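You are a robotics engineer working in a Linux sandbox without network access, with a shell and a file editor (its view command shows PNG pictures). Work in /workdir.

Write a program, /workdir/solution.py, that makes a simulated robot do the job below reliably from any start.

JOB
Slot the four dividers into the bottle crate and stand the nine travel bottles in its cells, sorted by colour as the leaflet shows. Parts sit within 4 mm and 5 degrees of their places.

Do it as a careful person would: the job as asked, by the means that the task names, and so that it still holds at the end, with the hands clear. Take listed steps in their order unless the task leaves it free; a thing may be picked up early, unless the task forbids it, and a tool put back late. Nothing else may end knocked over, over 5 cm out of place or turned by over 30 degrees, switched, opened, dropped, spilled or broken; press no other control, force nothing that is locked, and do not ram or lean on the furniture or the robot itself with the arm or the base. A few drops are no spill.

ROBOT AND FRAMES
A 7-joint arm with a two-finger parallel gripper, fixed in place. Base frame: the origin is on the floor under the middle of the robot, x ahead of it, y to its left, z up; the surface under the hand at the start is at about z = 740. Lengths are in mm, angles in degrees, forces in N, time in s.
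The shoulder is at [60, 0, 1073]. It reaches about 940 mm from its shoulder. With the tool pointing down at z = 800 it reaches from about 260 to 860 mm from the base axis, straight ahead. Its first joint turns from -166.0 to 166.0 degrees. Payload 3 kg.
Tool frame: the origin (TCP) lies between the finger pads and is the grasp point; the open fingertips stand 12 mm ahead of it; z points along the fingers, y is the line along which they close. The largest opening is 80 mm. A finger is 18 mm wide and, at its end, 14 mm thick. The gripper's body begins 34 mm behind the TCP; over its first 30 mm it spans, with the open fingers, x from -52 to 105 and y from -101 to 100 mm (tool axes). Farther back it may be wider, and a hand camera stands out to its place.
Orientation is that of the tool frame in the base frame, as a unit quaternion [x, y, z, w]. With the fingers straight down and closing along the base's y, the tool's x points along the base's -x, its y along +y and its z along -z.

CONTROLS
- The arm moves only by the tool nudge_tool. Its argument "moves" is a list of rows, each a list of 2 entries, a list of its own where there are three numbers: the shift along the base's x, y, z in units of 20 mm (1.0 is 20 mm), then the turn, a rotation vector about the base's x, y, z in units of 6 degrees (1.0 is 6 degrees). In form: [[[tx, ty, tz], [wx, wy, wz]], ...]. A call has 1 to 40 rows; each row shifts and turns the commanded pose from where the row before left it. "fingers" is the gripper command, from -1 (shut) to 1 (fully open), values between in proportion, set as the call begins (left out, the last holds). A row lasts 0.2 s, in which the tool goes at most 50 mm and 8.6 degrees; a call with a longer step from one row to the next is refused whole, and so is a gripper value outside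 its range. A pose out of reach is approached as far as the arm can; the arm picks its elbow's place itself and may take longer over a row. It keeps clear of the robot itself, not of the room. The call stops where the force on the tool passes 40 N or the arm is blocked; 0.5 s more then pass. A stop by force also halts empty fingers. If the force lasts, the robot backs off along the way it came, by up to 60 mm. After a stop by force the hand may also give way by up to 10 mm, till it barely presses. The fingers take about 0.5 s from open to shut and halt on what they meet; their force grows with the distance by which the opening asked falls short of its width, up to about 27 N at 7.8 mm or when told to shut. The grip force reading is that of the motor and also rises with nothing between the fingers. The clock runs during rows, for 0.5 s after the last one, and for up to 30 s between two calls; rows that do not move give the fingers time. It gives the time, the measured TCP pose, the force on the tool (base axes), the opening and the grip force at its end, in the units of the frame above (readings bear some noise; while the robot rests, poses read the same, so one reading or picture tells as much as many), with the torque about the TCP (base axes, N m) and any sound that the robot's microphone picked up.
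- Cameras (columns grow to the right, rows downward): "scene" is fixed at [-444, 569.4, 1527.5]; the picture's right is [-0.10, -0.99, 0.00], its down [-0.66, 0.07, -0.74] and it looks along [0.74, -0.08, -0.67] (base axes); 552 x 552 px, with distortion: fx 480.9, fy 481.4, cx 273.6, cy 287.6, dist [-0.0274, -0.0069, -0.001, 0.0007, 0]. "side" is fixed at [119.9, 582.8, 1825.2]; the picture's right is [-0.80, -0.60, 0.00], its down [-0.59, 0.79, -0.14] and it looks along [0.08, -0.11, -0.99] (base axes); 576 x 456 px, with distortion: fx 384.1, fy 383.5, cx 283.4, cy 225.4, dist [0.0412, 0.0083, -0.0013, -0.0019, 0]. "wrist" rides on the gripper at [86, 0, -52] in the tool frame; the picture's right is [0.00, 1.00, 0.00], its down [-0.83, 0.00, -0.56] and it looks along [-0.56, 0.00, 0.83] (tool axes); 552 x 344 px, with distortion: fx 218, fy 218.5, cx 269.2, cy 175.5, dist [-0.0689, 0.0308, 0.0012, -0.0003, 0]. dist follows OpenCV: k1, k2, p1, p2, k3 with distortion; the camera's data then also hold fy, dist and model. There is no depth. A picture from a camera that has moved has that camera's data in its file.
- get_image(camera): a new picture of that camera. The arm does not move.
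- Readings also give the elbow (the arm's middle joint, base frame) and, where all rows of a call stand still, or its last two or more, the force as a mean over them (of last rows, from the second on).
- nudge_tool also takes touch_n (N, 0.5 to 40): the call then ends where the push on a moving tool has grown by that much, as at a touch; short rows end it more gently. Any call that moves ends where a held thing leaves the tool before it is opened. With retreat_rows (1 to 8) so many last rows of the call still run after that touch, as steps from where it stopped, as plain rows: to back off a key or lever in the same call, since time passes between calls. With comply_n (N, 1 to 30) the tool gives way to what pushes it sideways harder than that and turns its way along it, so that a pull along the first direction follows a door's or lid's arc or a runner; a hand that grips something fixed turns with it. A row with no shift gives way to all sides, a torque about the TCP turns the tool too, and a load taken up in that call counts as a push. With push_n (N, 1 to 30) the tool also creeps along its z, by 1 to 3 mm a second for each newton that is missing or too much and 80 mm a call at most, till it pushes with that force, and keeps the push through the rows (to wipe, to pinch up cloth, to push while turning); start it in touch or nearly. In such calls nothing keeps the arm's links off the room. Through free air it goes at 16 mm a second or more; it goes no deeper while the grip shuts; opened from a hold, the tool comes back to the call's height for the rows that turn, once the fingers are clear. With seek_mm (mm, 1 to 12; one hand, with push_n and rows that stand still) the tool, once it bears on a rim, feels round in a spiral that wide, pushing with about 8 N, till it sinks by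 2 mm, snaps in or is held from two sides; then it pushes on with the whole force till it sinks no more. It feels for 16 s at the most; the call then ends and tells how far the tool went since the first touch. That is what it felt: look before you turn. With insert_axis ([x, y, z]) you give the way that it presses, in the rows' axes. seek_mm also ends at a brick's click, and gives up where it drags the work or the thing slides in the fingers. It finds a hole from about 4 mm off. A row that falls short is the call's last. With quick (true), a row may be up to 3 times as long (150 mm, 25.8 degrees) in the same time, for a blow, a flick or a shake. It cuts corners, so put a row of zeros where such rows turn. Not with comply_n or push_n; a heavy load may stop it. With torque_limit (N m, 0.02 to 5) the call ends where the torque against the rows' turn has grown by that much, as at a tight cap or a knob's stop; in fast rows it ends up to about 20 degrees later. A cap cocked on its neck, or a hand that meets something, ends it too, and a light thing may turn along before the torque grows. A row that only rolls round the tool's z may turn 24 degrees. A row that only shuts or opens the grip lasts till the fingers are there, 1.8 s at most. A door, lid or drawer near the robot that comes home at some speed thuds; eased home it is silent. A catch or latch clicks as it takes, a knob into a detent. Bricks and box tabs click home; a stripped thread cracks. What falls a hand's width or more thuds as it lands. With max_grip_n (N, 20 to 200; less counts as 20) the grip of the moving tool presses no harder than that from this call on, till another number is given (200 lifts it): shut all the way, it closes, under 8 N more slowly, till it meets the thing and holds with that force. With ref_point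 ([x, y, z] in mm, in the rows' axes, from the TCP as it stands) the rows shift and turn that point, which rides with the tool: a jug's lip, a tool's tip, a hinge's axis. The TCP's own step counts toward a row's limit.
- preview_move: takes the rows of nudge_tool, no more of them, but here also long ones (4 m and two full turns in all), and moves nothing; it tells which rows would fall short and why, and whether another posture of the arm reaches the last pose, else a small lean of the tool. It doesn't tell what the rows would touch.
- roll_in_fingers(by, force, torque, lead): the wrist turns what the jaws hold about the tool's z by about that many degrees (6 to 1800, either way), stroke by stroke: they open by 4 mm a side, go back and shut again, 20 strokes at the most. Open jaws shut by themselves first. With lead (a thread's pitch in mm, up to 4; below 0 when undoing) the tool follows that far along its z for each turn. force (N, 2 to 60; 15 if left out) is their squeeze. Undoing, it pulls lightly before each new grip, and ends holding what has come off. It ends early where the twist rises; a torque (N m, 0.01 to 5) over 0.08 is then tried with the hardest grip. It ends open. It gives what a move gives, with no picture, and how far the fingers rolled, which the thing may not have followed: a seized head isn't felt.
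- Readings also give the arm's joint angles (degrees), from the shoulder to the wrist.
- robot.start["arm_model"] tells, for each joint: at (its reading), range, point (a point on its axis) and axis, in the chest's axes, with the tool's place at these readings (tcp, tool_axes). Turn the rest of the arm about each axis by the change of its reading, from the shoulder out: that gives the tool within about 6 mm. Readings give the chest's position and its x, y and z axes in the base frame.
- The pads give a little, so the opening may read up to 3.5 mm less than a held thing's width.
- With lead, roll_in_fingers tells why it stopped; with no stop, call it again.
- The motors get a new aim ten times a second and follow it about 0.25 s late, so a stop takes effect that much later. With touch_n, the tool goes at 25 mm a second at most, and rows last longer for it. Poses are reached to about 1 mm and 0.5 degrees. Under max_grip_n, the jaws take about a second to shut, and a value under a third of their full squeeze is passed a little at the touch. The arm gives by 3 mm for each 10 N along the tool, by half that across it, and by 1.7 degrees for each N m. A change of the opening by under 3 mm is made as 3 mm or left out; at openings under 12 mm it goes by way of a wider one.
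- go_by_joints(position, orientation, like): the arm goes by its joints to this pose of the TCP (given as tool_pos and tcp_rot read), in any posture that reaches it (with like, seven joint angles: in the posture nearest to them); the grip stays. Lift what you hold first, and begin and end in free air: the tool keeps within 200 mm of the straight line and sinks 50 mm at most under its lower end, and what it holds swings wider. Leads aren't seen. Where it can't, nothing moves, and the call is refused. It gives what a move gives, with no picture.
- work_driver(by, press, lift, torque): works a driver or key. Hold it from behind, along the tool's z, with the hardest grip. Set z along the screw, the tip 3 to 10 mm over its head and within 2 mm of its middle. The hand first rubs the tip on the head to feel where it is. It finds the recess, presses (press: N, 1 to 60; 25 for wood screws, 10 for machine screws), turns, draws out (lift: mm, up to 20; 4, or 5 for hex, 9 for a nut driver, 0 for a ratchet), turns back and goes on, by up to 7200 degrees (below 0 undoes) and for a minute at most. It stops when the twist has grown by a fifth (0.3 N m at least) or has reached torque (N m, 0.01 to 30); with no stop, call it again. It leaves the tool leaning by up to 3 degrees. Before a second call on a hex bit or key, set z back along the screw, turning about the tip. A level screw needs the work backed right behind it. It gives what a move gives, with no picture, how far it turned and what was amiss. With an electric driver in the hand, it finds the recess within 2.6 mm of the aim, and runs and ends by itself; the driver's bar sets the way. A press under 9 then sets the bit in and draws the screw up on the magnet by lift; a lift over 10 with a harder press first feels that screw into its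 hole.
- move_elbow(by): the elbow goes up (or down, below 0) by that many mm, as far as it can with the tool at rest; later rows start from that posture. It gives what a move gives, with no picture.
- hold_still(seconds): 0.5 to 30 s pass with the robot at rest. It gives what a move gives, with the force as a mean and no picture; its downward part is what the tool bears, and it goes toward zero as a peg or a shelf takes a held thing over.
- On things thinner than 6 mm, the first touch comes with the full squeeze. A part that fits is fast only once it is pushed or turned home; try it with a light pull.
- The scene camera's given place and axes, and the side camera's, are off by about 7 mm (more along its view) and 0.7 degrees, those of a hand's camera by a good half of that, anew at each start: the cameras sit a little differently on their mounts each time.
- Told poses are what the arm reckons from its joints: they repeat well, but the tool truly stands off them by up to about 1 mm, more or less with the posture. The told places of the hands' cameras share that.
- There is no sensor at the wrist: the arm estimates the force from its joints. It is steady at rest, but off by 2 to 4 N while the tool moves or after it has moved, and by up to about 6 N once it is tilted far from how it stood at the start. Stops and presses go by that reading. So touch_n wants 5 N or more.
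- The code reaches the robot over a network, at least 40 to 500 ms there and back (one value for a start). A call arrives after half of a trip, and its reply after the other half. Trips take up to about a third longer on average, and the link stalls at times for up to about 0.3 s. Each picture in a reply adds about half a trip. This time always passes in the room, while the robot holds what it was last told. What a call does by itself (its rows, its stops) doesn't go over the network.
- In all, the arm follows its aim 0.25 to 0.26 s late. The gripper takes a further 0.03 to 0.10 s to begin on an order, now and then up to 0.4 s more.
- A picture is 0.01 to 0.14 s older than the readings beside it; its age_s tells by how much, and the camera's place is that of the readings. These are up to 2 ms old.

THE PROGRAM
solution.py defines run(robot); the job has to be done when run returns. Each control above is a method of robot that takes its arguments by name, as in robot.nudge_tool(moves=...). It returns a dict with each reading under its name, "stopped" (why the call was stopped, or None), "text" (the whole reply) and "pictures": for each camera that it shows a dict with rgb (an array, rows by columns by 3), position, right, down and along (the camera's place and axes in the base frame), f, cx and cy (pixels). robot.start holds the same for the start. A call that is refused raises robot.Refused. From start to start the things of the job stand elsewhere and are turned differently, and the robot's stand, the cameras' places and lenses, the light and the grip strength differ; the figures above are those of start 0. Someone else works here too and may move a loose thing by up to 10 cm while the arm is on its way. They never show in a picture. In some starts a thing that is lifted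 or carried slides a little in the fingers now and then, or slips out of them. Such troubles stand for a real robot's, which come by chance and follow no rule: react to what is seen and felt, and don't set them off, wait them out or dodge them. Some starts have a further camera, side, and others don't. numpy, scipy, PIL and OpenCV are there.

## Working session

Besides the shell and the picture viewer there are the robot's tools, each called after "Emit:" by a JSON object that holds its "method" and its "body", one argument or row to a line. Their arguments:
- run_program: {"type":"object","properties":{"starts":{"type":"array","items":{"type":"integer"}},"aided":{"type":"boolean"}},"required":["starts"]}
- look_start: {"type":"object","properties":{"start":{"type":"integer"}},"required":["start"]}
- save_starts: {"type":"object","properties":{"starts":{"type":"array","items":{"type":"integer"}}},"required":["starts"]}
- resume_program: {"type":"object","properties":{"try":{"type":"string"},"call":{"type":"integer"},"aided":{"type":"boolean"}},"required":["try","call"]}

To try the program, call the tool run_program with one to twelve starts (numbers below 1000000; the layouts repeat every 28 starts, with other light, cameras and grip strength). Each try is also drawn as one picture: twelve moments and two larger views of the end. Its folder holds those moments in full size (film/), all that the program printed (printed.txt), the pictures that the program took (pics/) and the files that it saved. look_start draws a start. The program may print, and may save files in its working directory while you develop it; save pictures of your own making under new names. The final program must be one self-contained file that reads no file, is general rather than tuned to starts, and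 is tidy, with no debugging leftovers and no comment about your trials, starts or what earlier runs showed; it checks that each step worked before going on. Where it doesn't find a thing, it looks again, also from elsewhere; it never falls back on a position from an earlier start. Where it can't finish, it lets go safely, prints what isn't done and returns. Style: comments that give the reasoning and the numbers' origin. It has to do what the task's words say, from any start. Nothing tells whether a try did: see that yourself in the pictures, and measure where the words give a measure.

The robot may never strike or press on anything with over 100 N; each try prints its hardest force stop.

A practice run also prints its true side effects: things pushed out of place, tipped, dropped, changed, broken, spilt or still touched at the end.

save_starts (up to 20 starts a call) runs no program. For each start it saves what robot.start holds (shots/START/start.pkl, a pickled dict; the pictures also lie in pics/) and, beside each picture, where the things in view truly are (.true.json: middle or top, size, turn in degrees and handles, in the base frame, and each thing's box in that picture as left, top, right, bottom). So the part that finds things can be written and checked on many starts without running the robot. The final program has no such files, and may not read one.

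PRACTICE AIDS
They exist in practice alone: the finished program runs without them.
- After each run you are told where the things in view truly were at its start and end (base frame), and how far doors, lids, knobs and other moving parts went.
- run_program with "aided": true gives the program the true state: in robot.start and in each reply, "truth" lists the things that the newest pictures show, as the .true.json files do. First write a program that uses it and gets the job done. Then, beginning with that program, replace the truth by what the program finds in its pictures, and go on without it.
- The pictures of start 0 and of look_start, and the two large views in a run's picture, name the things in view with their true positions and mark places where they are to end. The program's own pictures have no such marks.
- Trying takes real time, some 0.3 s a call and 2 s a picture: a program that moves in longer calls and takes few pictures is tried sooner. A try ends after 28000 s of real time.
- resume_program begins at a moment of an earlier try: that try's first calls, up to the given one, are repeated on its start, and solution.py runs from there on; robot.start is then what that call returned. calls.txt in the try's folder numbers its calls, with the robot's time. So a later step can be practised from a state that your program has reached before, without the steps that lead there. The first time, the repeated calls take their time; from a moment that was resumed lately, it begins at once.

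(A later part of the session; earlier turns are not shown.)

Emit:
{"method": "run_program", "body": {
  "starts": [344,353,357,356,339],
  "aided": true
}}

```text
start 344: the program ran to its end; ended at 994 s after 568 calls; force stops 0; side effects: none; picture: runs/025_start344/film.png
truly, at the start (base frame, mm): long divider middle [553.0, 597.0, 783.0], turned -79.0 degrees; short divider middle [429.0, 574.0, 783.0], turned -79.0 degrees; long divider middle [500.0, 547.0, 783.0], turned -79.0 degrees; short divider middle [375.0, 523.0, 783.0], turned -79.0 degrees; pink travel bottle middle [404.0, -88.0, 814.0], turned 144.0 degrees; pink travel bottle middle [314.0, 10.0, 814.0], turned -26.0 degrees; pink travel bottle middle [658.0, -153.0, 755.0], turned 88.0 degrees; teal travel bottle middle [492.0, 10.0, 814.0], turned -120.0 degrees; teal travel bottle middle [467.0, -171.0, 814.0], turned 128.0 degrees; teal travel bottle middle [343.0, -68.0, 814.0], turned -94.0 degrees; orange travel bottle middle [340.0, -156.0, 814.0], turned -93.0 degrees; orange travel bottle middle [654.0, -75.0, 755.0], turned -85.0 degrees; orange travel bottle middle [425.0, 34.0, 814.0], turned 171.0 degrees; parts board middle [435.0, -71.0, 744.0], turned -92.0 degrees; bottle crate middle [425.0, 220.0, 767.0], turned -90.0 degrees
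truly, at the end (base frame, mm): long divider middle [445.0, 221.0, 784.0], turned -90.0 degrees; short divider middle [425.0, 190.0, 784.0], turned -180.0 degrees; long divider middle [406.0, 220.0, 784.0], turned -90.0 degrees; short divider middle [425.0, 251.0, 784.0], turned -180.0 degrees; pink travel bottle middle [466.0, 281.0, 815.0], turned 92.0 degrees; pink travel bottle middle [385.0, 281.0, 815.0], turned -91.0 degrees; pink travel bottle middle [424.0, 281.0, 815.0], turned -90.0 degrees; teal travel bottle middle [425.0, 222.0, 815.0], turned 89.0 degrees; teal travel bottle middle [466.0, 219.0, 815.0], turned 91.0 degrees; teal travel bottle middle [385.0, 219.0, 815.0], turned 93.0 degrees; orange travel bottle middle [465.0, 160.0, 815.0], turned -91.0 degrees; orange travel bottle middle [426.0, 160.0, 815.0], turned 90.0 degrees; orange travel bottle middle [384.0, 159.0, 815.0], turned 91.0 degrees; bottle crate middle [425.0, 220.0, 767.0], turned -90.0 degrees; leaflet middle [778.0, 243.0, 873.0], turned -98.0 degrees; parts board middle [435.0, -71.0, 744.0], turned -92.0 degrees

start 353: the program ran to its end; ended at 920 s after 507 calls; force stops 0; side effects: none; picture: runs/025_start353/film.png
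truly, at the start (base frame, mm): long divider middle [580.0, 533.0, 783.0], turned -93.0 degrees; short divider middle [454.0, 539.0, 783.0], turned -93.0 degrees; long divider middle [516.0, 496.0, 783.0], turned -93.0 degrees; short divider middle [390.0, 502.0, 783.0], turned -93.0 degrees; pink travel bottle middle [493.0, -135.0, 814.0], turned 116.0 degrees; pink travel bottle middle [392.0, 1.0, 814.0], turned 69.0 degrees; pink travel bottle middle [584.0, -205.0, 814.0], turned -87.0 degrees; teal travel bottle middle [596.0, -8.0, 814.0], turned 129.0 degrees; teal travel bottle middle [459.0, -208.0, 814.0], turned -90.0 degrees; teal travel bottle middle [384.0, -118.0, 814.0], turned 20.0 degrees; orange travel bottle middle [388.0, -204.0, 814.0], turned 138.0 degrees; orange travel bottle middle [716.0, -215.0, 755.0], turned 88.0 degrees; orange travel bottle middle [485.0, -33.0, 814.0], turned -97.0 degrees
truly, at the end (base frame, mm): long divider middle [495.0, 170.0, 784.0], turned -90.0 degrees; short divider middle [475.0, 140.0, 784.0], turned -180.0 degrees; long divider middle [455.0, 170.0, 784.0], turned -90.0 degrees; short divider middle [475.0, 200.0, 784.0], turned -180.0 degrees; pink travel bottle middle [434.0, 232.0, 815.0], turned 92.0 degrees; pink travel bottle middle [474.0, 230.0, 815.0], turned -90.0 degrees; pink travel bottle middle [516.0, 232.0, 815.0], turned -91.0 degrees; teal travel bottle middle [436.0, 171.0, 815.0], turned 91.0 degrees; teal travel bottle middle [474.0, 171.0, 815.0], turned 90.0 degrees; teal travel bottle middle [516.0, 171.0, 815.0], turned 90.0 degrees; orange travel bottle middle [514.0, 109.0, 815.0], turned -91.0 degrees; orange travel bottle middle [475.0, 109.0, 815.0], turned -89.0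 degrees; orange travel bottle middle [434.0, 109.0, 815.0], turned 88.0 degrees; bottle crate middle [475.0, 170.0, 767.0], turned -90.0 degrees; leaflet middle [779.0, 224.0, 873.0], turned -93.0 degrees; parts board middle [488.0, -121.0, 744.0], turned -88.0 degrees

start 357: the program ran to its end; ended at 1042 s after 516 calls; force stops 0; side effects: none; picture: runs/025_start357/film.png
truly, at the start (base frame, mm): long divider middle [182.0, 823.0, 783.0], turned -29.0 degrees; short divider middle [119.0, 713.0, 783.0], turned -29.0 degrees; long divider middle [186.0, 749.0, 783.0], turned -29.0 degrees; short divider middle [124.0, 639.0, 783.0], turned -29.0 degrees; pink travel bottle middle [528.0, 232.0, 814.0], turned 48.0 degrees; pink travel bottle middle [428.0, 254.0, 814.0], turned -108.0 degrees; pink travel bottle middle [703.0, 252.0, 814.0], turned 23.0 degrees; teal travel bottle middle [633.0, 452.0, 755.0], turned 136.0 degrees; teal travel bottle middle [647.0, 202.0, 814.0], turned 42.0 degrees; teal travel bottle middle [490.0, 169.0, 814.0], turned -45.0 degrees; orange travel bottle middle [555.0, 110.0, 814.0], turned -44.0 degrees; orange travel bottle middle [581.0, 297.0, 814.0], turned -169.0 degrees; orange travel bottle middle [476.0, 323.0, 814.0], turned 171.0 degrees; bottle crate middle [357.0, 456.0, 767.0], turned -45.0 degrees; parts board middle [552.0, 237.0, 744.0], turned -42.0 degrees
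truly, at the end (base frame, mm): long divider middle [343.0, 442.0, 784.0], turned 135.0 degrees; short divider middle [336.0, 478.0, 784.0], turned -135.0 degrees; long divider middle [371.0, 470.0, 784.0], turned 135.0 degrees; short divider middle [379.0, 435.0, 784.0], turned -135.0 degrees; pink travel bottle middle [284.0, 471.0, 815.0], turned 137.0 degrees; pink travel bottle middle [315.0, 500.0, 815.0], turned 135.0 degrees; pink travel bottle middle [343.0, 528.0, 815.0], turned -42.0 degrees; teal travel bottle middle [356.0, 457.0, 815.0], turned 136.0 degrees; teal travel bottle middle [385.0, 485.0, 815.0], turned -47.0 degrees; teal travel bottle middle [329.0, 428.0, 815.0], turned 136.0 degrees; orange travel bottle middle [429.0, 441.0, 815.0], turned 135.0 degrees; orange travel bottle middle [372.0, 386.0, 815.0], turned 135.0 degrees; orange travel bottle middle [400.0, 413.0, 815.0], turned -44.0 degrees; bottle crate middle [357.0, 456.0, 767.0], turned -45.0 degrees; parts board middle [552.0, 237.0, 744.0], turned -42.0 degrees

start 356: the program ran to its end; ended at 1443 s after 1007 calls; force stops 0; side effects: none; picture: runs/025_start356/film.png
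truly, at the start (base frame, mm): long divider middle [123.0, 795.0, 783.0], turned -60.0 degrees; short divider middle [13.0, 732.0, 783.0], turned -60.0 degrees; long divider middle [89.0, 729.0, 783.0], turned -60.0 degrees; short divider middle [-21.0, 667.0, 783.0], turned -60.0 degrees; pink travel bottle middle [497.0, 260.0, 814.0], turned 166.0 degrees; pink travel bottle middle [307.0, 305.0, 755.0], turned -97.0 degrees; pink travel bottle middle [631.0, 325.0, 814.0], turned 103.0 degrees; teal travel bottle middle [404.0, 395.0, 792.0], turned -123.0 degrees; teal travel bottle middle [628.0, 254.0, 814.0], turned 152.0 degrees; teal travel bottle middle [443.0, 202.0, 814.0], turned 16.0 degrees; orange travel bottle middle [532.0, 186.0, 814.0], turned 152.0 degrees; orange travel bottle middle [564.0, 358.0, 814.0], turned 70.0 degrees; orange travel bottle middle [432.0, 321.0, 814.0], turned -1.0 degrees; bottle crate middle [286.0, 457.0, 767.0], turned -45.0 degrees; leaflet middle [558.0, 690.0, 873.0], turned -50.0 degrees
truly, at the end (base frame, mm): long divider middle [301.0, 473.0, 784.0], turned -44.0 degrees; short divider middle [309.0, 437.0, 784.0], turned -134.0 degrees; long divider middle [273.0, 444.0, 784.0], turned -44.0 degrees; short divider middle [265.0, 480.0, 784.0], turned -134.0 degrees; pink travel bottle middle [271.0, 529.0, 815.0], turned 138.0 degrees; pink travel bottle middle [243.0, 499.0, 815.0], turned 136.0 degrees; pink travel bottle middle [215.0, 472.0, 815.0], turned 135.0 degrees; teal travel bottle middle [258.0, 431.0, 815.0], turned -42.0 degrees; teal travel bottle middle [287.0, 460.0, 815.0], turned -45.0 degrees; teal travel bottle middle [315.0, 488.0, 815.0], turned -44.0 degrees; orange travel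 bottle middle [331.0, 415.0, 815.0], turned -43.0 degrees; orange travel bottle middle [303.0, 386.0, 815.0], turned -45.0 degrees; orange travel bottle middle [359.0, 445.0, 815.0], turned 133.0 degrees; bottle crate middle [287.0, 458.0, 767.0], turned -44.0 degrees; leaflet middle [558.0, 690.0, 873.0], turned -50.0 degrees

start 339: the program ran to its end; ended at 2012 s after 1129 calls; force stops 0; side effects: crate orange2 on the floor; picture: runs/025_start339/film.png
truly, at the start (base frame, mm): long divider middle [193.0, 841.0, 783.0], turned -69.0 degrees; short divider middle [75.0, 796.0, 783.0], turned -69.0 degrees; long divider middle [150.0, 781.0, 783.0], turned -69.0 degrees; short divider middle [32.0, 736.0, 783.0], turned -69.0 degrees; pink travel bottle middle [506.0, 383.0, 814.0], turned -148.0 degrees; pink travel bottle middle [279.0, 411.0, 755.0], turned 69.0 degrees; pink travel bottle middle [616.0, 489.0, 806.0], turned -40.0 degrees; teal travel bottle middle [506.0, 468.0, 814.0], turned 89.0 degrees; teal travel bottle middle [609.0, 325.0, 814.0], turned -90.0 degrees; teal travel bottle middle [468.0, 314.0, 814.0], turned 114.0 degrees; orange travel bottle middle [510.0, 246.0, 814.0], turned 61.0 degrees; orange travel bottle middle [588.0, 412.0, 814.0], turned -56.0 degrees; orange travel bottle middle [376.0, 450.0, 797.0], turned -135.0 degrees; bottle crate middle [322.0, 562.0, 767.0], turned -45.0 degrees
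truly, at the end (base frame, mm): long divider middle [308.0, 549.0, 784.0], turned -45.0 degrees; short divider middle [343.0, 541.0, 784.0], turned -135.0 degrees; long divider middle [336.0, 577.0, 784.0], turned -45.0 degrees; short divider middle [301.0, 585.0, 784.0], turned -135.0 degrees; pink travel bottle middle [279.0, 606.0, 815.0], turned 135.0 degrees; pink travel bottle middle [250.0, 577.0, 815.0], turned -43.0 degrees; pink travel bottle middle [307.0, 634.0, 815.0], turned 137.0 degrees; teal travel bottle middle [321.0, 563.0, 815.0], turned -46.0 degrees; teal travel bottle middle [351.0, 591.0, 815.0], turned -44.0 degrees; teal travel bottle middle [294.0, 534.0, 815.0], turned 133.0 degrees; orange travel bottle middle [392.0, 547.0, 815.0], turned -48.0 degrees; orange travel bottle middle [335.0, 491.0, 815.0], turned 133.0 degrees; orange travel bottle middle [954.0, -653.0, 15.0], turned -3.0 degrees; parts board middle [106.0, 786.0, 751.0], turned -69.0 degrees
```

```bash
cd /workdir && python3 tmp/sm.py 025
```

```text
025_start339 <v20 p91o45> o*(t44) p*(t90) 
     c81[a pink bottle GONE.] <v42 p91> p_(t90) p_(t90) p*(t90) l1 l-1 s1 ! s-1 slid(c289 4,1,r-0,0) ! ! p1 !!go 
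     c334[SLIP.] <v119 p91> p~(t90) ! <v136 p91> p_(t91) ! p*(t90) p1 p-1 p0 t1 t-1 t0x o1 o-1 o0x 
     c668!! stopped in row 5: the held thing left the tool [] 
     c668[SLIP.] REFUSED <v243{'orange': 1}> NOMOVE REFUSED <v288{'orange': 1}> NOMOVE REFUSED <v333{'orange': 1}> NOMOVE REFUSED <v378{'orange': 1}> NOMOVE REFUSED <v423{'orange': 1}> 
     c1129[Not in place: orange bottle] END 1570s | off 1.8 yaw 1.9
025_start344 <v23 p91o91> l1 l-1 s1 s-1 p1 p-1 p_(t91) !!go 
     c237[SLIP.] <v87 o91p91> p*(t91) p0 t1 t-1xd4 ! t-1 t0x o1 o-1 o_(t90) o*(t90) o0x END 516s | off 1.7 yaw 2.2
025_start353 <v23 o90> l1 l-1 s1 s-1 p1 p-1 p0 t1 t-1 t0x o1 o-1 o_(t90) o*(t90) 
     c411!! stopped in row 1: the held thing left the tool [] 
     c411[SLIP.] <v131 o91> o*(t91) o0x END 450s | off 1.2 yaw 1.4
025_start356 <v20 p92t51> t*(t50) p_(t91) l1 l-1 
     c126[the long divider GONE.] <v55 p91> l-1 s1 slid(c195 1,14,r-1,0) ! ! ! ! ! ! ! ! ! ! ! ! ! ! ! 
     c306[the short divider did not go down into its place.] <v126 p91> ! slid(c358 -4,2,r1,-0) s-1 p1 p-1 p*(t91) ! p0 
     c477[the pink bottle GONE.] <v173 p91> p*(t90) p0 t1 ! ! ! ! ! ! 
     c607[the teal bottle did not go down into its place.] <v215> ! ! ! ! ! ! 
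     c685[the teal bottle did not go down into its place.] <v244> ! ! ! ! ! ! 
     c763[the teal bottle did not go down into its place.] <v273> t1 t-1 t0x o1 o-1 o0x p1x END 850s | off 1.6 yaw 2.1
025_start357 <v17 t91> t_(t90) t*(t90) l1 l-1 s1 ! s-1 p1 p-1 p0 t1 t-1 
     c321!! stopped in row 6: the held thing left the tool [] 
     c321[SLIP.] <v100> t-1 t0x 
     c381!! stopped in row 6: the held thing left the tool [] 
     c381[stopped in row 6: the held thing left the tool; the commanded pose is ] 
     c382[SLIP.] <v120> t0x o1 slid(c445 -1,23,r1,-1) o-1 o0x END 486s | off 1.1 yaw 3.1
```

```bash
cd /workdir && grep -n -E " c(6[3-9][0-9]|70[0-9]) " runs/025_start339/trace.txt | cut -c1-260 | head -50; sed -n '640,672p' runs/025_start339/calls.txt | cut -c1-200
```

```text
269: 574 1092 c633    fit v189 0.92 d [-1.3 -1.2  0.2  0.3  1.  -2.5] orange@[390.  549.4 815.9] tilt1.0 err[-3.1  0.1  0.8] yaw-0.1 ttilt0
270: 574 1092 c633    fit v189 0.95 d [-0.3  0.   0.  -0.  -0.   0. ] crate@[320.7 564.4 767.2] tilt0.0 err[-1.9  0.   0.2] yaw-0.4 ttilt0
271: 574 1092 c633    fit v189 0.82 d [-1.  -1.5 -0.   0.   0.  -1.9] orange@[390.3 548.7 815.7] tilt0.0 err[-2.4 -0.2  0.7] yaw0.6 ttilt0
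272: 574 1092 c633    CELL ('orange', 1) (-1.0,-1.5) yaw -1.9 true(-0.2,-1.8) yaw -3.0
273: 574 1092 c633 MOVE ('orange', -1) orange [587. 412. 815.] tilt 0 grip [ 0.  0. 44.] w 30 open 48 lean 0/0 -> ('orange', -1) [335. 493. 816.] tilt 0 d0
274: 576 1099 c636    fit v190 0.92 d [ 0.4 -0.7 -0.1 -0.1 -0.  -1.4] orange@[587.4 412.9 814.6] tilt0.1 err[1.  0.  0.6] yaw-0.3 ttilt0
275: 576 1099 c636    fit v190 0.92 d [ 0.1 -0.1 -0.1 -0.1 -0.   0.2] orange@[587.4 413.  814.5] tilt0.2 err[ 1.1 -0.1  0.5] yaw-0.1 ttilt0
276: 578 1107 c639    fit v191 0.88 d [ 0.3  0.4  0.4 -0.   0.   0.6] orange@[586.9 412.9 815. ] tilt0.1 err[1.4 0.4 1. ] yaw0.3 ttilt0
277: 578 1107 c639    fit v191 0.83 d [ 0.5 -0.  -0.2 -0.   0.1 -0.3] orange@[586.6 413.4 814.8] tilt0.1 err[1.9 0.4 0.8] yaw-0.0 ttilt0
278: 580 1112 c642    grip 27.9 [ 0.2 -3.8 -0.9]
279: 585 1121 c646    held v192 0.89/1 d [ 1.6  0.1  0.1  0.   0.  -0.5] orange@[ 333.3  494.  1015.2] tilt0.1 err[-1.2  0.2  0.2] yaw1.2 ttilt0
280: 585 1121 c646    fit v192 0.98 d [-0.2 -0.6  0.   0.  -0.   0.1] crate@[320.2 564.  767.2] tilt0.0 err[-2.  -0.6  0.2] yaw-0.3 ttilt0
281: 589 1128 c650    held v193 0.89/1 d [ 0.5  0.   0.1  0.  -0.  -0.9] orange@[334.3 493.  891.2] tilt0.1 err[-1.2  0.3  0.2] yaw1.6 ttilt0
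282: 589 1128 c650    fit v193 0.94 d [ 0.3 -0.1  0.   0.   0.  -0.1] crate@[320.3 563.8 767.2] tilt0.0 err[-1.8 -0.7  0.2] yaw-0.4 ttilt0
283: 593 1138 c657    fit v195 0.89 d [-1.4 -0.7 -0.2 -0.   1.1 -1.5] orange@[333.1 493.1 815.5] tilt1.1 err[-2.8  0.1  0.4] yaw0.2 ttilt0
284: 593 1138 c657    fit v195 0.90 d [ 0.1  0.6  0.   0.  -0.   0.4] crate@[320.8 564.1 767.2] tilt0.0 err[-1.6 -0.1  0.2] yaw-0.0 ttilt0
285: 593 1138 c657    fit v195 0.91 d [-1.  -1.4 -0.  -0.   0.  -1.8] orange@[333.9 492.4 815.7] tilt0.0 err[-1.8  0.1  0.7] yaw0.2 ttilt0
286: 593 1138 c657    CELL ('orange', -1) (-1.0,-1.4) yaw -1.8 true(-0.9,-1.7) yaw -2.0
287: 598 1138 c657 MOVE ('orange', 0) orange [618. 161. 807.] tilt 0 grip [ 0.  0. 54.] w 48 open 66 lean 0/0 -> ('orange', 0) [364. 521. 816.] tilt 0 d0
288: 600 1146 c660    fit v196 0.87 d [-0.1 -0.7 -0.  -0.  -0.1 -1.7] orange@[617.7 161.5 806.6] tilt0.1 err[ 0.8 -1.8  0.6] yaw-0.2 ttilt0
289: 600 1146 c660    fit v196 0.88 d [ 0.1  0.  -0.  -0.  -0.1 -0. ] orange@[617.7 161.5 806.6] tilt0.2 err[ 0.9 -1.8  0.6] yaw-0.3 ttilt0
290: 602 1154 c663    fit v197 0.83 d [-0.3  0.3  0.5  0.  -0.1  1.2] orange@[618.1 161.3 807.1] tilt0.1 err[ 0.5 -1.5  1.1] yaw1.0 ttilt0
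291: 602 1154 c663    fit v197 0.85 d [-0.1  0.  -0.1 -0.  -0.   0.3] orange@[618.2 161.3 807. ] tilt0.1 err[ 0.4 -1.5  1. ] yaw1.3 ttilt0
292: 603 1159 c666    grip 45.3 [ 1.8 -1.   0.7]
293: 605 1162 c668    ! nudge_tool stopped in row 5: the held thing left the tool [] [617.9, 161.0, 1040.7] [1.1, -2.1, -0.5] [0.09, 0.06, -0.09] 0.0
294: 605 1162 c668 PRINT Looking again: the part slipped out of the fingers.
295: 605 1162 c668 survey from v198
640 1108.1 s nudge_tool
641 1111.1 s nudge_tool
642 1112.5 s nudge_tool
643 1114.2 s nudge_tool
644 1116.0 s nudge_tool
645 1121.3 s go_by_joints
646 1121.4 s get_image
647 1122.3 s nudge_tool
648 1127.5 s nudge_tool
649 1128.5 s nudge_tool
650 1128.6 s get_image
651 1132.3 s nudge_tool
652 1133.5 s nudge_tool
653 1135.1 s nudge_tool
654 1136.5 s nudge_tool
655 1136.5 s get_image
656 1138.6 s nudge_tool
657 1138.7 s get_image
658 1145.2 s go_by_joints
659 1146.6 s nudge_tool
660 1146.7 s get_image
661 1148.0 s nudge_tool
662 1154.1 s nudge_tool
663 1154.2 s get_image
664 1155.1 s nudge_tool
665 1158.1 s nudge_tool
666 1159.5 s nudge_tool
667 1161.3 s nudge_tool
668 1162.8 s nudge_tool
669 1163.6 s nudge_tool
670 1165.2 s nudge_tool
671 1167.3 s go_by_joints
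672 1167.4 s get_image
```

```bash
cd /workdir && grep -n -E " c(32[0-9]|33[0-6]) " runs/025_start339/trace.txt | cut -c1-300 | head -20; grep -n -E " c(22[0-9]|23[0-8]) " runs/025_start344/trace.txt | cut -c1-300; ls runs/025_start339 | grep -v pkl
```

```text
132: 291  529 c322    fit v101 0.98 d [ 1.5  0.3  0.1 -0.  -0.  -0.2] short@[299.4 586.5 784.2] tilt0.0 err[0.6 1.5 0.2] yaw-0.3 ttilt0
133: 291  529 c322    fit v101 0.98 d [-0.1 -0.1  0.   0.  -0.   0. ] crate@[320.3 563.6 767.2] tilt0.0 err[-1.6 -0.8  0.2] yaw-0.3 ttilt0
134: 292  529 c322 MOVE ('pink', 1) pink [615. 489. 807.] tilt 0 grip [ 0.  0. 44.] w 52 open 70 lean 0/0 -> ('pink', 1) [306. 635. 816.] tilt 0 d0
135: 294  537 c325    fit v102 0.96 d [ 1.2 -0.8 -0.1 -0.1 -0.1 -1.8] pink@[614.8 490.5 806.6] tilt0.1 err[ 1.9 -0.3  0.6] yaw-0.7 ttilt0
136: 294  537 c325    fit v102 0.96 d [ 0.  -0.  -0.1 -0.  -0.1 -0. ] pink@[614.7 490.5 806.5] tilt0.2 err[ 2.  -0.3  0.5] yaw-0.8 ttilt0
137: 296  545 c328    fit v103 0.91 d [-0.5  0.1  0.3 -0.2 -0.1  0.5] pink@[615.  490.1 806.9] tilt0.3 err[ 1.5 -0.2  0.9] yaw-0.2 ttilt0
138: 296  545 c328    fit v103 0.92 d [-0.1  0.2 -0.3 -0.1 -0.   0. ] pink@[615.  490.  806.6] tilt0.4 err[ 1.4 -0.1  0.5] yaw-0.2 ttilt0
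139: 298  551 c331    grip 48.6 [ 0.3 -1.1  1.2]
140: 301  557 c334    ! go_by_joints the held thing left the tool [] [503.0, 568.7, 1063.6] [-2.2, -1.3, 1.6] [0.08, -0.34, 0.0] 0.0
141: 301  557 c334 PRINT Looking again: the part slipped out of the fingers.
142: 301  557 c334 survey from v104
91: 224  381 c221    fit v66 0.86 d [-0.1 -0.7  0.1 -0.4 -0.2  0.6] pink@[384.7 281.3 814.4] tilt0.4 err[ 0.3  0.3 -0.6] yaw1.5 ttilt0
92: 224  381 c221    fit v66 0.98 d [-0.3  0.4  0.   0.   0.   0. ] crate@[423.7 220.5 765.8] tilt0.0 err[-0.5 -1.3 -1.2] yaw-0.2 ttilt0
93: 224  381 c221    fit v66 0.87 d [0.5 0.5 0.  0.1 0.  0.8] pink@[384.4 281.2 814.3] tilt0.1 err[-0.2 -0.6 -0.7] yaw1.6 ttilt0
94: 224  381 c221    CELL ('pink', -1) (0.5,0.5) yaw 0.8 true(0.0,0.0) yaw -1.0
95: 226  381 c221 MOVE ('pink', 0) pink [ 655. -154.  754.] tilt 91 grip [0. 0. 0.] w 52 open 61 lean 1/0 -> None [ 660. -220.  755.] tilt 89 d1
96: 229  389 c225    fit v67 0.99 d [ 0.9  0.   1.9 -0.   0.2 -0. ] pink@[ 657.  -153.3  754.3] tilt91.1 err[-0.3 -0.7 -1. ] yaw-0.7 ttilt90
97: 229  389 c225    fit v67 0.99 d [-0.  -0.   0.1 -0.   0.   0. ] pink@[ 657.1 -153.3  754.3] tilt91.1 err[-0.3 -0.7 -0.9] yaw-0.7 ttilt90
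98: 232  401 c228    fit v68 0.89 d [ 0.3  0.7 -0.3 -0.  -0.1  0. ] pink@[ 656.7 -153.   755. ] tilt91.0 err[-0.  -0.  -1.3] yaw-0.8 ttilt90
99: 232  401 c228    fit v68 0.82 d [ 0.1  0.4  0.1  0.   0.  -0. ] pink@[ 656.8 -152.9  755.4] tilt91.0 err[ 0.1  0.4 -1.2] yaw-0.8 ttilt90
100: 234  406 c231    grip 49.6 [-0.7 -0.1  0.8]
101: 235  408 c232    shortcut 18
102: 237  414 c237    ! go_by_joints the held thing left the tool [] [659.7, -196.3, 799.1] [-0.6, 0.0, 0.9] [0.03, -0.17, 0.07] 0.0
103: 237  414 c237 PRINT Looking again: the part slipped out of the fingers.
104: 237  414 c237 survey from v69
calls.txt
film
film.png
pics
printed.txt
solution.py
trace.txt
```

```bash
cd /workdir && awk '{split($3,a,"c"); if (a[2]>=185 && a[2]<=306) print}' runs/025_start356/trace.txt | cut -c1-230 | head -70
```

```text
 198  319 c185    fit v61 0.81 d [-0.6  0.2  0.  -4.7 -0.   0.1] short@[ 15.5 732.3 783.2] tilt4.7 err[-1.  -2.4  0. ] yaw-0.6 ttilt3
 198  319 c185    fit v61 0.78 d [ 0.2  0.2  0.  -0.5 -0.   0. ] short@[ 15.5 732.6 783.3] tilt5.2 err[-0.8 -2.5  0. ] yaw-0.5 ttilt3
 200  329 c188    fit v62 0.91 d [ 0.3 -0.1  0.  -2.8 -0.   0.1] short@[ 14.5 732.1 783.2] tilt2.8 err[-0.7 -1.3  0.1] yaw-0.5 ttilt3
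 200  329 c188    fit v62 0.98 d [ 0. -0. -0.  0. -0. -0.] short@[ 14.4 732.1 783.2] tilt2.8 err[-0.6 -1.3  0.1] yaw-0.5 ttilt3
 202  335 c191    grip 2.5 [ 0.9 -0.7  3. ]
 207  341 c195    held v63 0.96/5 d [ 0.9 -1.2 13.7 -0.1 -1.3  0. ] short@[ 309.4  432.8 1033.7] tilt1.4 err[-1.2 -1.8  5.7] yaw0.2 ttilt0
 207  341 c195    fit v63 0.96 d [-0.3 -0.3  0.   0.   0.  -0. ] crate@[286.9 456.2 767.1] tilt0.0 err[1.2 0.1 0.1] yaw0.1 ttilt0
 212  350 c199    held v64 0.88/1 d [ 0.3  0.2  0.1 -0.   0.   0. ] short@[308.3 434.8 860.1] tilt0.4 err[-1.3 -1.7  5.1] yaw-0.1 ttilt2
 212  350 c199    fit v64 0.99 d [-0.   0.1  0.   0.   0.   0.1] crate@[286.9 456.2 767.1] tilt0.0 err[1.2 0.1 0.1] yaw0.2 ttilt0
 213  351 c201    held v65 0.91/1 d [ 0.  -0.   0.2 -0.   0.  -0.1] short@[308.6 434.4 860.3] tilt0.1 err[-1.4 -0.8  5.3] yaw0.2 ttilt1
 213  351 c201    fit v65 1.00 d [ 0.1 -0.3 -0.   0.  -0.  -0. ] crate@[286.8 456.  767.1] tilt0.0 err[ 1.3 -0.1  0.1] yaw0.2 ttilt0
 215  355 c202    ! nudge_tool stopped in row 2: TOUCH [] [308.2, 436.2, 817.6] [0.3, 0.5, 3.7] [-0.04, 0.18, 0.22] 2.2
 215  355 c203    held v66 0.91/1 d [-0.2 -0.1  0.2 -0.   0.   0.1] short@[308.5 434.8 790.6] tilt0.2 err[-0.5 -1.2  5.6] yaw0.1 ttilt1
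 215  355 c203    fit v66 0.92 d [-0.1  0.3 -0.   0.   0.   0.1] crate@[286.9 456.3 767.1] tilt0.0 err[1.1 0.1 0.1] yaw0.3 ttilt0
 217  358 c206    held v67 0.92/1 d [ 0.1 -0.1 -0.   0.   0.  -0.1] short@[309.2 434.4 860. ] tilt0.2 err[-0.9 -1.3  5. ] yaw0.3 ttilt1
 217  358 c206    fit v67 1.00 d [-0.1  0.   0.   0.   0.  -0. ] crate@[286.9 456.4 767.1] tilt0.0 err[1.1 0.2 0.1] yaw0.2 ttilt0
 219  362 c207    ! nudge_tool stopped in row 2: TOUCH [] [308.9, 435.4, 817.2] [1.6, -2.4, 0.7] [0.13, 0.28, 0.13] 2.2
 220  362 c208    held v68 0.91/1 d [-0.3  0.3  0.1 -0.   0.   0.1] short@[309.2 434.4 790.1] tilt0.4 err[-0.9 -1.3  5.1] yaw0.1 ttilt1
 220  362 c208    fit v68 0.91 d [-0.1 -0.  -0.   0.   0.   0.1] crate@[286.8 456.4 767.1] tilt0.0 err[1.  0.1 0.1] yaw0.3 ttilt0
 222  365 c211    held v69 0.94/1 d [ 0.2 -0.3  0.   0.   0.  -0.1] short@[308.1 435.3 859.8] tilt0.3 err[-1.2 -1.3  4.8] yaw0.2 ttilt1
 222  365 c211    fit v69 1.00 d [ 0.3 -0.1 -0.  -0.   0.  -0.1] crate@[286.9 456.1 767.1] tilt0.0 err[1.3 0.  0.1] yaw0.2 ttilt0
 223  367 c212    ! nudge_tool stopped in row 2: TOUCH [] [308.0, 436.8, 848.9] [1.3, 0.0, -0.1] [-0.22, 0.13, 0.01] 2.2
 224  367 c213    held v70 0.90/1 d [-0.7 -0.1 -0.1  0.  -0.   0. ] short@[309.  435.6 821.9] tilt0.3 err[-0.3 -1.7  4.9] yaw0.1 ttilt2
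 224  367 c213    fit v70 0.99 d [-0.1  0.5  0.   0.   0.   0. ] crate@[287.2 456.5 767.1] tilt0.0 err[1.2 0.5 0.1] yaw0.2 ttilt0
 226  370 c216    held v71 0.90/1 d [ 0.8 -0.1 -0.1  0.   0.   0.1] short@[307.8 433.2 860.5] tilt0.3 err[-0.8 -1.8  5.5] yaw-0.5 ttilt1
 226  370 c216    fit v71 0.97 d [ 0.1 -0.   0.   0.   0.   0. ] crate@[287.2 456.4 767.1] tilt0.0 err[1.3 0.4 0.1] yaw0.3 ttilt0
 227  371 c218    held v72 0.94/1 d [-0.   0.   0.  -0.   0.  -0.2] short@[307.9 433.8 859.5] tilt0.2 err[-1.6 -1.4  5.5] yaw0.2 ttilt1
 227  371 c218    fit v72 1.00 d [-0.  -0.2  0.   0.   0.  -0. ] crate@[287.1 456.3 767.1] tilt0.0 err[1.3 0.3 0.1] yaw0.2 ttilt0
 229  375 c219    ! nudge_tool stopped in row 2: TOUCH [] [307.9, 436.1, 817.1] [2.1, -1.7, 4.0] [0.21, 0.08, 0.05] 2.2
 229  375 c220    held v73 0.92/1 d [-0.1  0.4  0.1 -0.   0.   0.1] short@[308.4 434.9 790.2] tilt0.3 err[-0.5 -1.1  5.2] yaw0.1 ttilt1
 229  375 c220    fit v73 0.98 d [-0.2 -0.  -0.   0.   0.   0. ] crate@[286.9 456.4 767.1] tilt0.0 err[1.1 0.2 0.1] yaw0.3 ttilt0
 231  378 c223    held v74 0.94/1 d [-0.1 -0.1  0.1 -0.   0.   0.1] short@[307.  435.2 860.9] tilt0.1 err[-1.3 -1.3  4.9] yaw-0.7 ttilt1
 231  378 c223    fit v74 1.00 d [ 0.1  0.   0.   0.   0.  -0.1] crate@[287.  456.3 767.1] tilt0.0 err[1.2 0.2 0.1] yaw0.2 ttilt0
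 232  379 c225    held v75 0.94/1 d [ 0.   0.2  0.1 -0.   0.   0. ] short@[307.4 434.7 859.5] tilt0.4 err[-0.7 -1.3  5.5] yaw0.3 ttilt1
 233  379 c225    fit v75 0.99 d [ 0.1  0.1 -0.   0.   0.   0. ] crate@[287.1 456.4 767.1] tilt0.0 err[1.2 0.3 0.1] yaw0.2 ttilt0
 235  383 c226    ! nudge_tool stopped in row 2: TOUCH [] [307.7, 435.9, 817.3] [0.7, -2.0, 1.9] [0.08, -0.09, 0.12] 2.2
 235  383 c227    held v76 0.92/1 d [-0.1 -0.4  0.1 -0.   0.   0. ] short@[308.3 434.6 790.1] tilt0.2 err[-0.7 -1.2  5.1] yaw0.2 ttilt1
 235  383 c227    fit v76 0.85 d [ 0.  -0.1 -0.   0.   0.   0. ] crate@[287.  456.3 767.1] tilt0.0 err[1.3 0.2 0.1] yaw0.3 ttilt0
 237  386 c230    held v77 0.91/1 d [ 0.4 -0.  -0.1  0.   0.  -0.1] short@[308.8 433.5 860. ] tilt0.1 err[-1.2 -0.9  5. ] yaw-0.7 ttilt1
 237  386 c230    fit v77 0.99 d [-0.4 -0.5 -0.   0.   0.  -0. ] crate@[286.4 456.1 767.1] tilt0.0 err[ 0.9 -0.3  0.1] yaw0.3 ttilt0
 239  387 c232    held v78 0.93/1 d [-0.3 -0.1 -0.   0.   0.  -0.1] short@[307.8 433.6 860.4] tilt0.1 err[-0.4 -1.6  5.4] yaw0.3 ttilt1
 239  387 c232    fit v78 1.00 d [-0.1  0.5  0.   0.   0.   0. ] crate@[286.7 456.6 767.1] tilt0.0 err[0.8 0.2 0.1] yaw0.3 ttilt0
 241  391 c233    ! nudge_tool stopped in row 2: TOUCH [] [307.5, 435.4, 817.0] [1.1, -0.9, 3.3] [0.17, 0.06, 0.08] 2.2
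 241  391 c234    held v79 0.91/1 d [ 0.  -0.   0.2 -0.   0.  -0. ] short@[308.2 433.9 789.7] tilt0.2 err[-1.4 -1.6  4.7] yaw0.2 ttilt1
 241  391 c234    fit v79 0.88 d [-0.2 -0.1 -0.   0.   0.  -0. ] crate@[286.6 456.7 767.1] tilt0.0 err[0.6 0.2 0.1] yaw0.3 ttilt0
 243  394 c237    held v80 0.94/1 d [ 0.3  0.3  0.1 -0.  -0.   0.1] short@[309.6 436.5 859.9] tilt0.1 err[-0.6 -1.4  4.9] yaw0.3 ttilt1
 243  394 c237    fit v80 1.00 d [ 0.2 -0.4  0.   0.   0.   0. ] crate@[286.5 456.3 767.1] tilt0.0 err[ 0.8 -0.2  0.1] yaw0.3 ttilt0
 244  395 c239    held v81 0.93/1 d [-0.6 -0.1 -0.   0.   0.  -0.1] short@[309.2 436.  860.8] tilt0.2 err[-1.3 -1.5  4.8] yaw0.3 ttilt1
 244  395 c239    fit v81 1.00 d [ 0.   0.3  0.   0.   0.  -0. ] crate@[286.7 456.5 767.1] tilt0.0 err[0.9 0.1 0.1] yaw0.3 ttilt0
 245  397 c240    ! nudge_tool stopped in row 1: TOUCH [] [308.4, 437.6, 860.4] [-1.1, -4.0, 8.1] [0.3, -0.1, 0.05] 2.2
 246  397 c241    held v82 0.97/1 d [ 0.  -0.1 -0.   0.  -0.   0.1] short@[309.2 436.4 833. ] tilt0.4 err[-1.  -1.3  5. ] yaw0.2 ttilt0
 246  397 c241    fit v82 0.99 d [ 0.   0.2  0.  -0.   0.   0.1] crate@[286.8 456.6 767.1] tilt0.0 err[0.9 0.3 0.1] yaw0.3 ttilt0
 248  399 c244    held v83 0.94/1 d [-0.2 -0.2  0.   0.  -0.  -0.1] short@[309.2 437.  861. ] tilt0.4 err[-0.6 -0.8  5. ] yaw0.3 ttilt1
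 248  399 c244    fit v83 1.00 d [-0.2  0.1  0.   0.   0.  -0. ] crate@[286.7 456.8 767.1] tilt0.0 err[0.7 0.3 0.1] yaw0.3 ttilt0
 249  401 c245    ! nudge_tool stopped in row 1: TOUCH [] [308.6, 438.6, 862.2] [2.1, -1.2, 2.9] [0.19, 0.12, 0.05] 2.2
 250  401 c246    held v84 0.97/1 d [ 0.6  0.2  0.   0.  -0.  -0. ] short@[308.9 437.  834.8] tilt0.2 err[-1.5 -1.3  4.8] yaw0.3 ttilt1
 250  401 c246    fit v84 0.98 d [ 0.1 -0.3  0.   0.   0.  -0. ] crate@[286.6 456.5 767.1] tilt0.0 err[0.8 0.  0.1] yaw0.3 ttilt0
 251  403 c249    held v85 0.88/1 d [ 1.1  0.   0.4 -0.1 -0.1 -0.1] short@[308.4 434.1 860.2] tilt0.4 err[-2.3 -1.6 11.2] yaw0.4 ttilt1
 251  403 c249    fit v85 1.00 d [ 0.  -0.2  0.   0.   0.   0. ] crate@[286.4 456.3 767.1] tilt0.0 err[ 0.8 -0.2  0.1] yaw0.3 ttilt0
 253  405 c251    held v86 0.93/1 d [-0.1 -0.4  0.5 -0.1 -0.1  0.1] short@[310.2 435.3 859.6] tilt0.3 err[-1.8 -2.  10.6] yaw0.3 ttilt1
 253  405 c251    fit v86 0.99 d [ 0.1  0.1 -0.  -0.   0.  -0. ] crate@[286.6 456.4 767.1] tilt0.0 err[ 0.9 -0.   0.1] yaw0.3 ttilt0
 254  407 c252    ! nudge_tool stopped in row 1: TOUCH [] [310.3, 437.8, 869.2] [0.7, -1.4, 2.0] [0.0, 0.09, 0.0] 2.0
 254  407 c253    held v87 0.92/1 d [-0.2  0.2  0.3 -0.  -0.1  0. ] short@[310.2 435.5 840.6] tilt0.2 err[-1.7 -1.8 10.6] yaw0.2 ttilt1
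 254  407 c253    fit v87 0.99 d [-0.2  0.2 -0.   0.   0.   0. ] crate@[286.6 456.7 767.1] tilt0.0 err[0.6 0.2 0.1] yaw0.3 ttilt0
 256  409 c256    held v88 0.91/1 d [ 0.3 -0.   0.3 -0.  -0.1 -0. ] short@[308.1 435.2 859.9] tilt0.2 err[-1.8 -2.1  9.9] yaw-0.2 ttilt1
 256  409 c256    fit v88 0.99 d [ 0.2 -0.3 -0.  -0.   0.  -0. ] crate@[286.5 456.3 767.1] tilt0.0 err[ 0.8 -0.1  0.1] yaw0.3 ttilt0
 257  411 c257    ! nudge_tool stopped in row 1: TOUCH [] [308.0, 438.0, 867.5] [1.8, 1.6, 2.1] [-0.24, 0.17, 0.23] 2.0
 257  411 c258    held v89 0.90/1 d [-0.2 -0.1  0.1  0.  -0.  -0.1] short@[308.1 435.5 838.5] tilt0.2 err[-1.6 -1.9 10.5] yaw-0.1 ttilt1
 257  411 c258    fit v89 0.99 d [-0.1  0.2  0.   0.   0.  -0. ] crate@[286.6 456.6 767.1] tilt0.0 err[0.7 0.1 0.1] yaw0.3 ttilt0
 259  413 c261    held v90 0.95/1 d [ 0.6  0.2  0.1  0.  -0.   0.1] short@[308.2 435.1 859.8] tilt0.3 err[-2.6 -1.5  9.8] yaw-0.2 ttilt1
```

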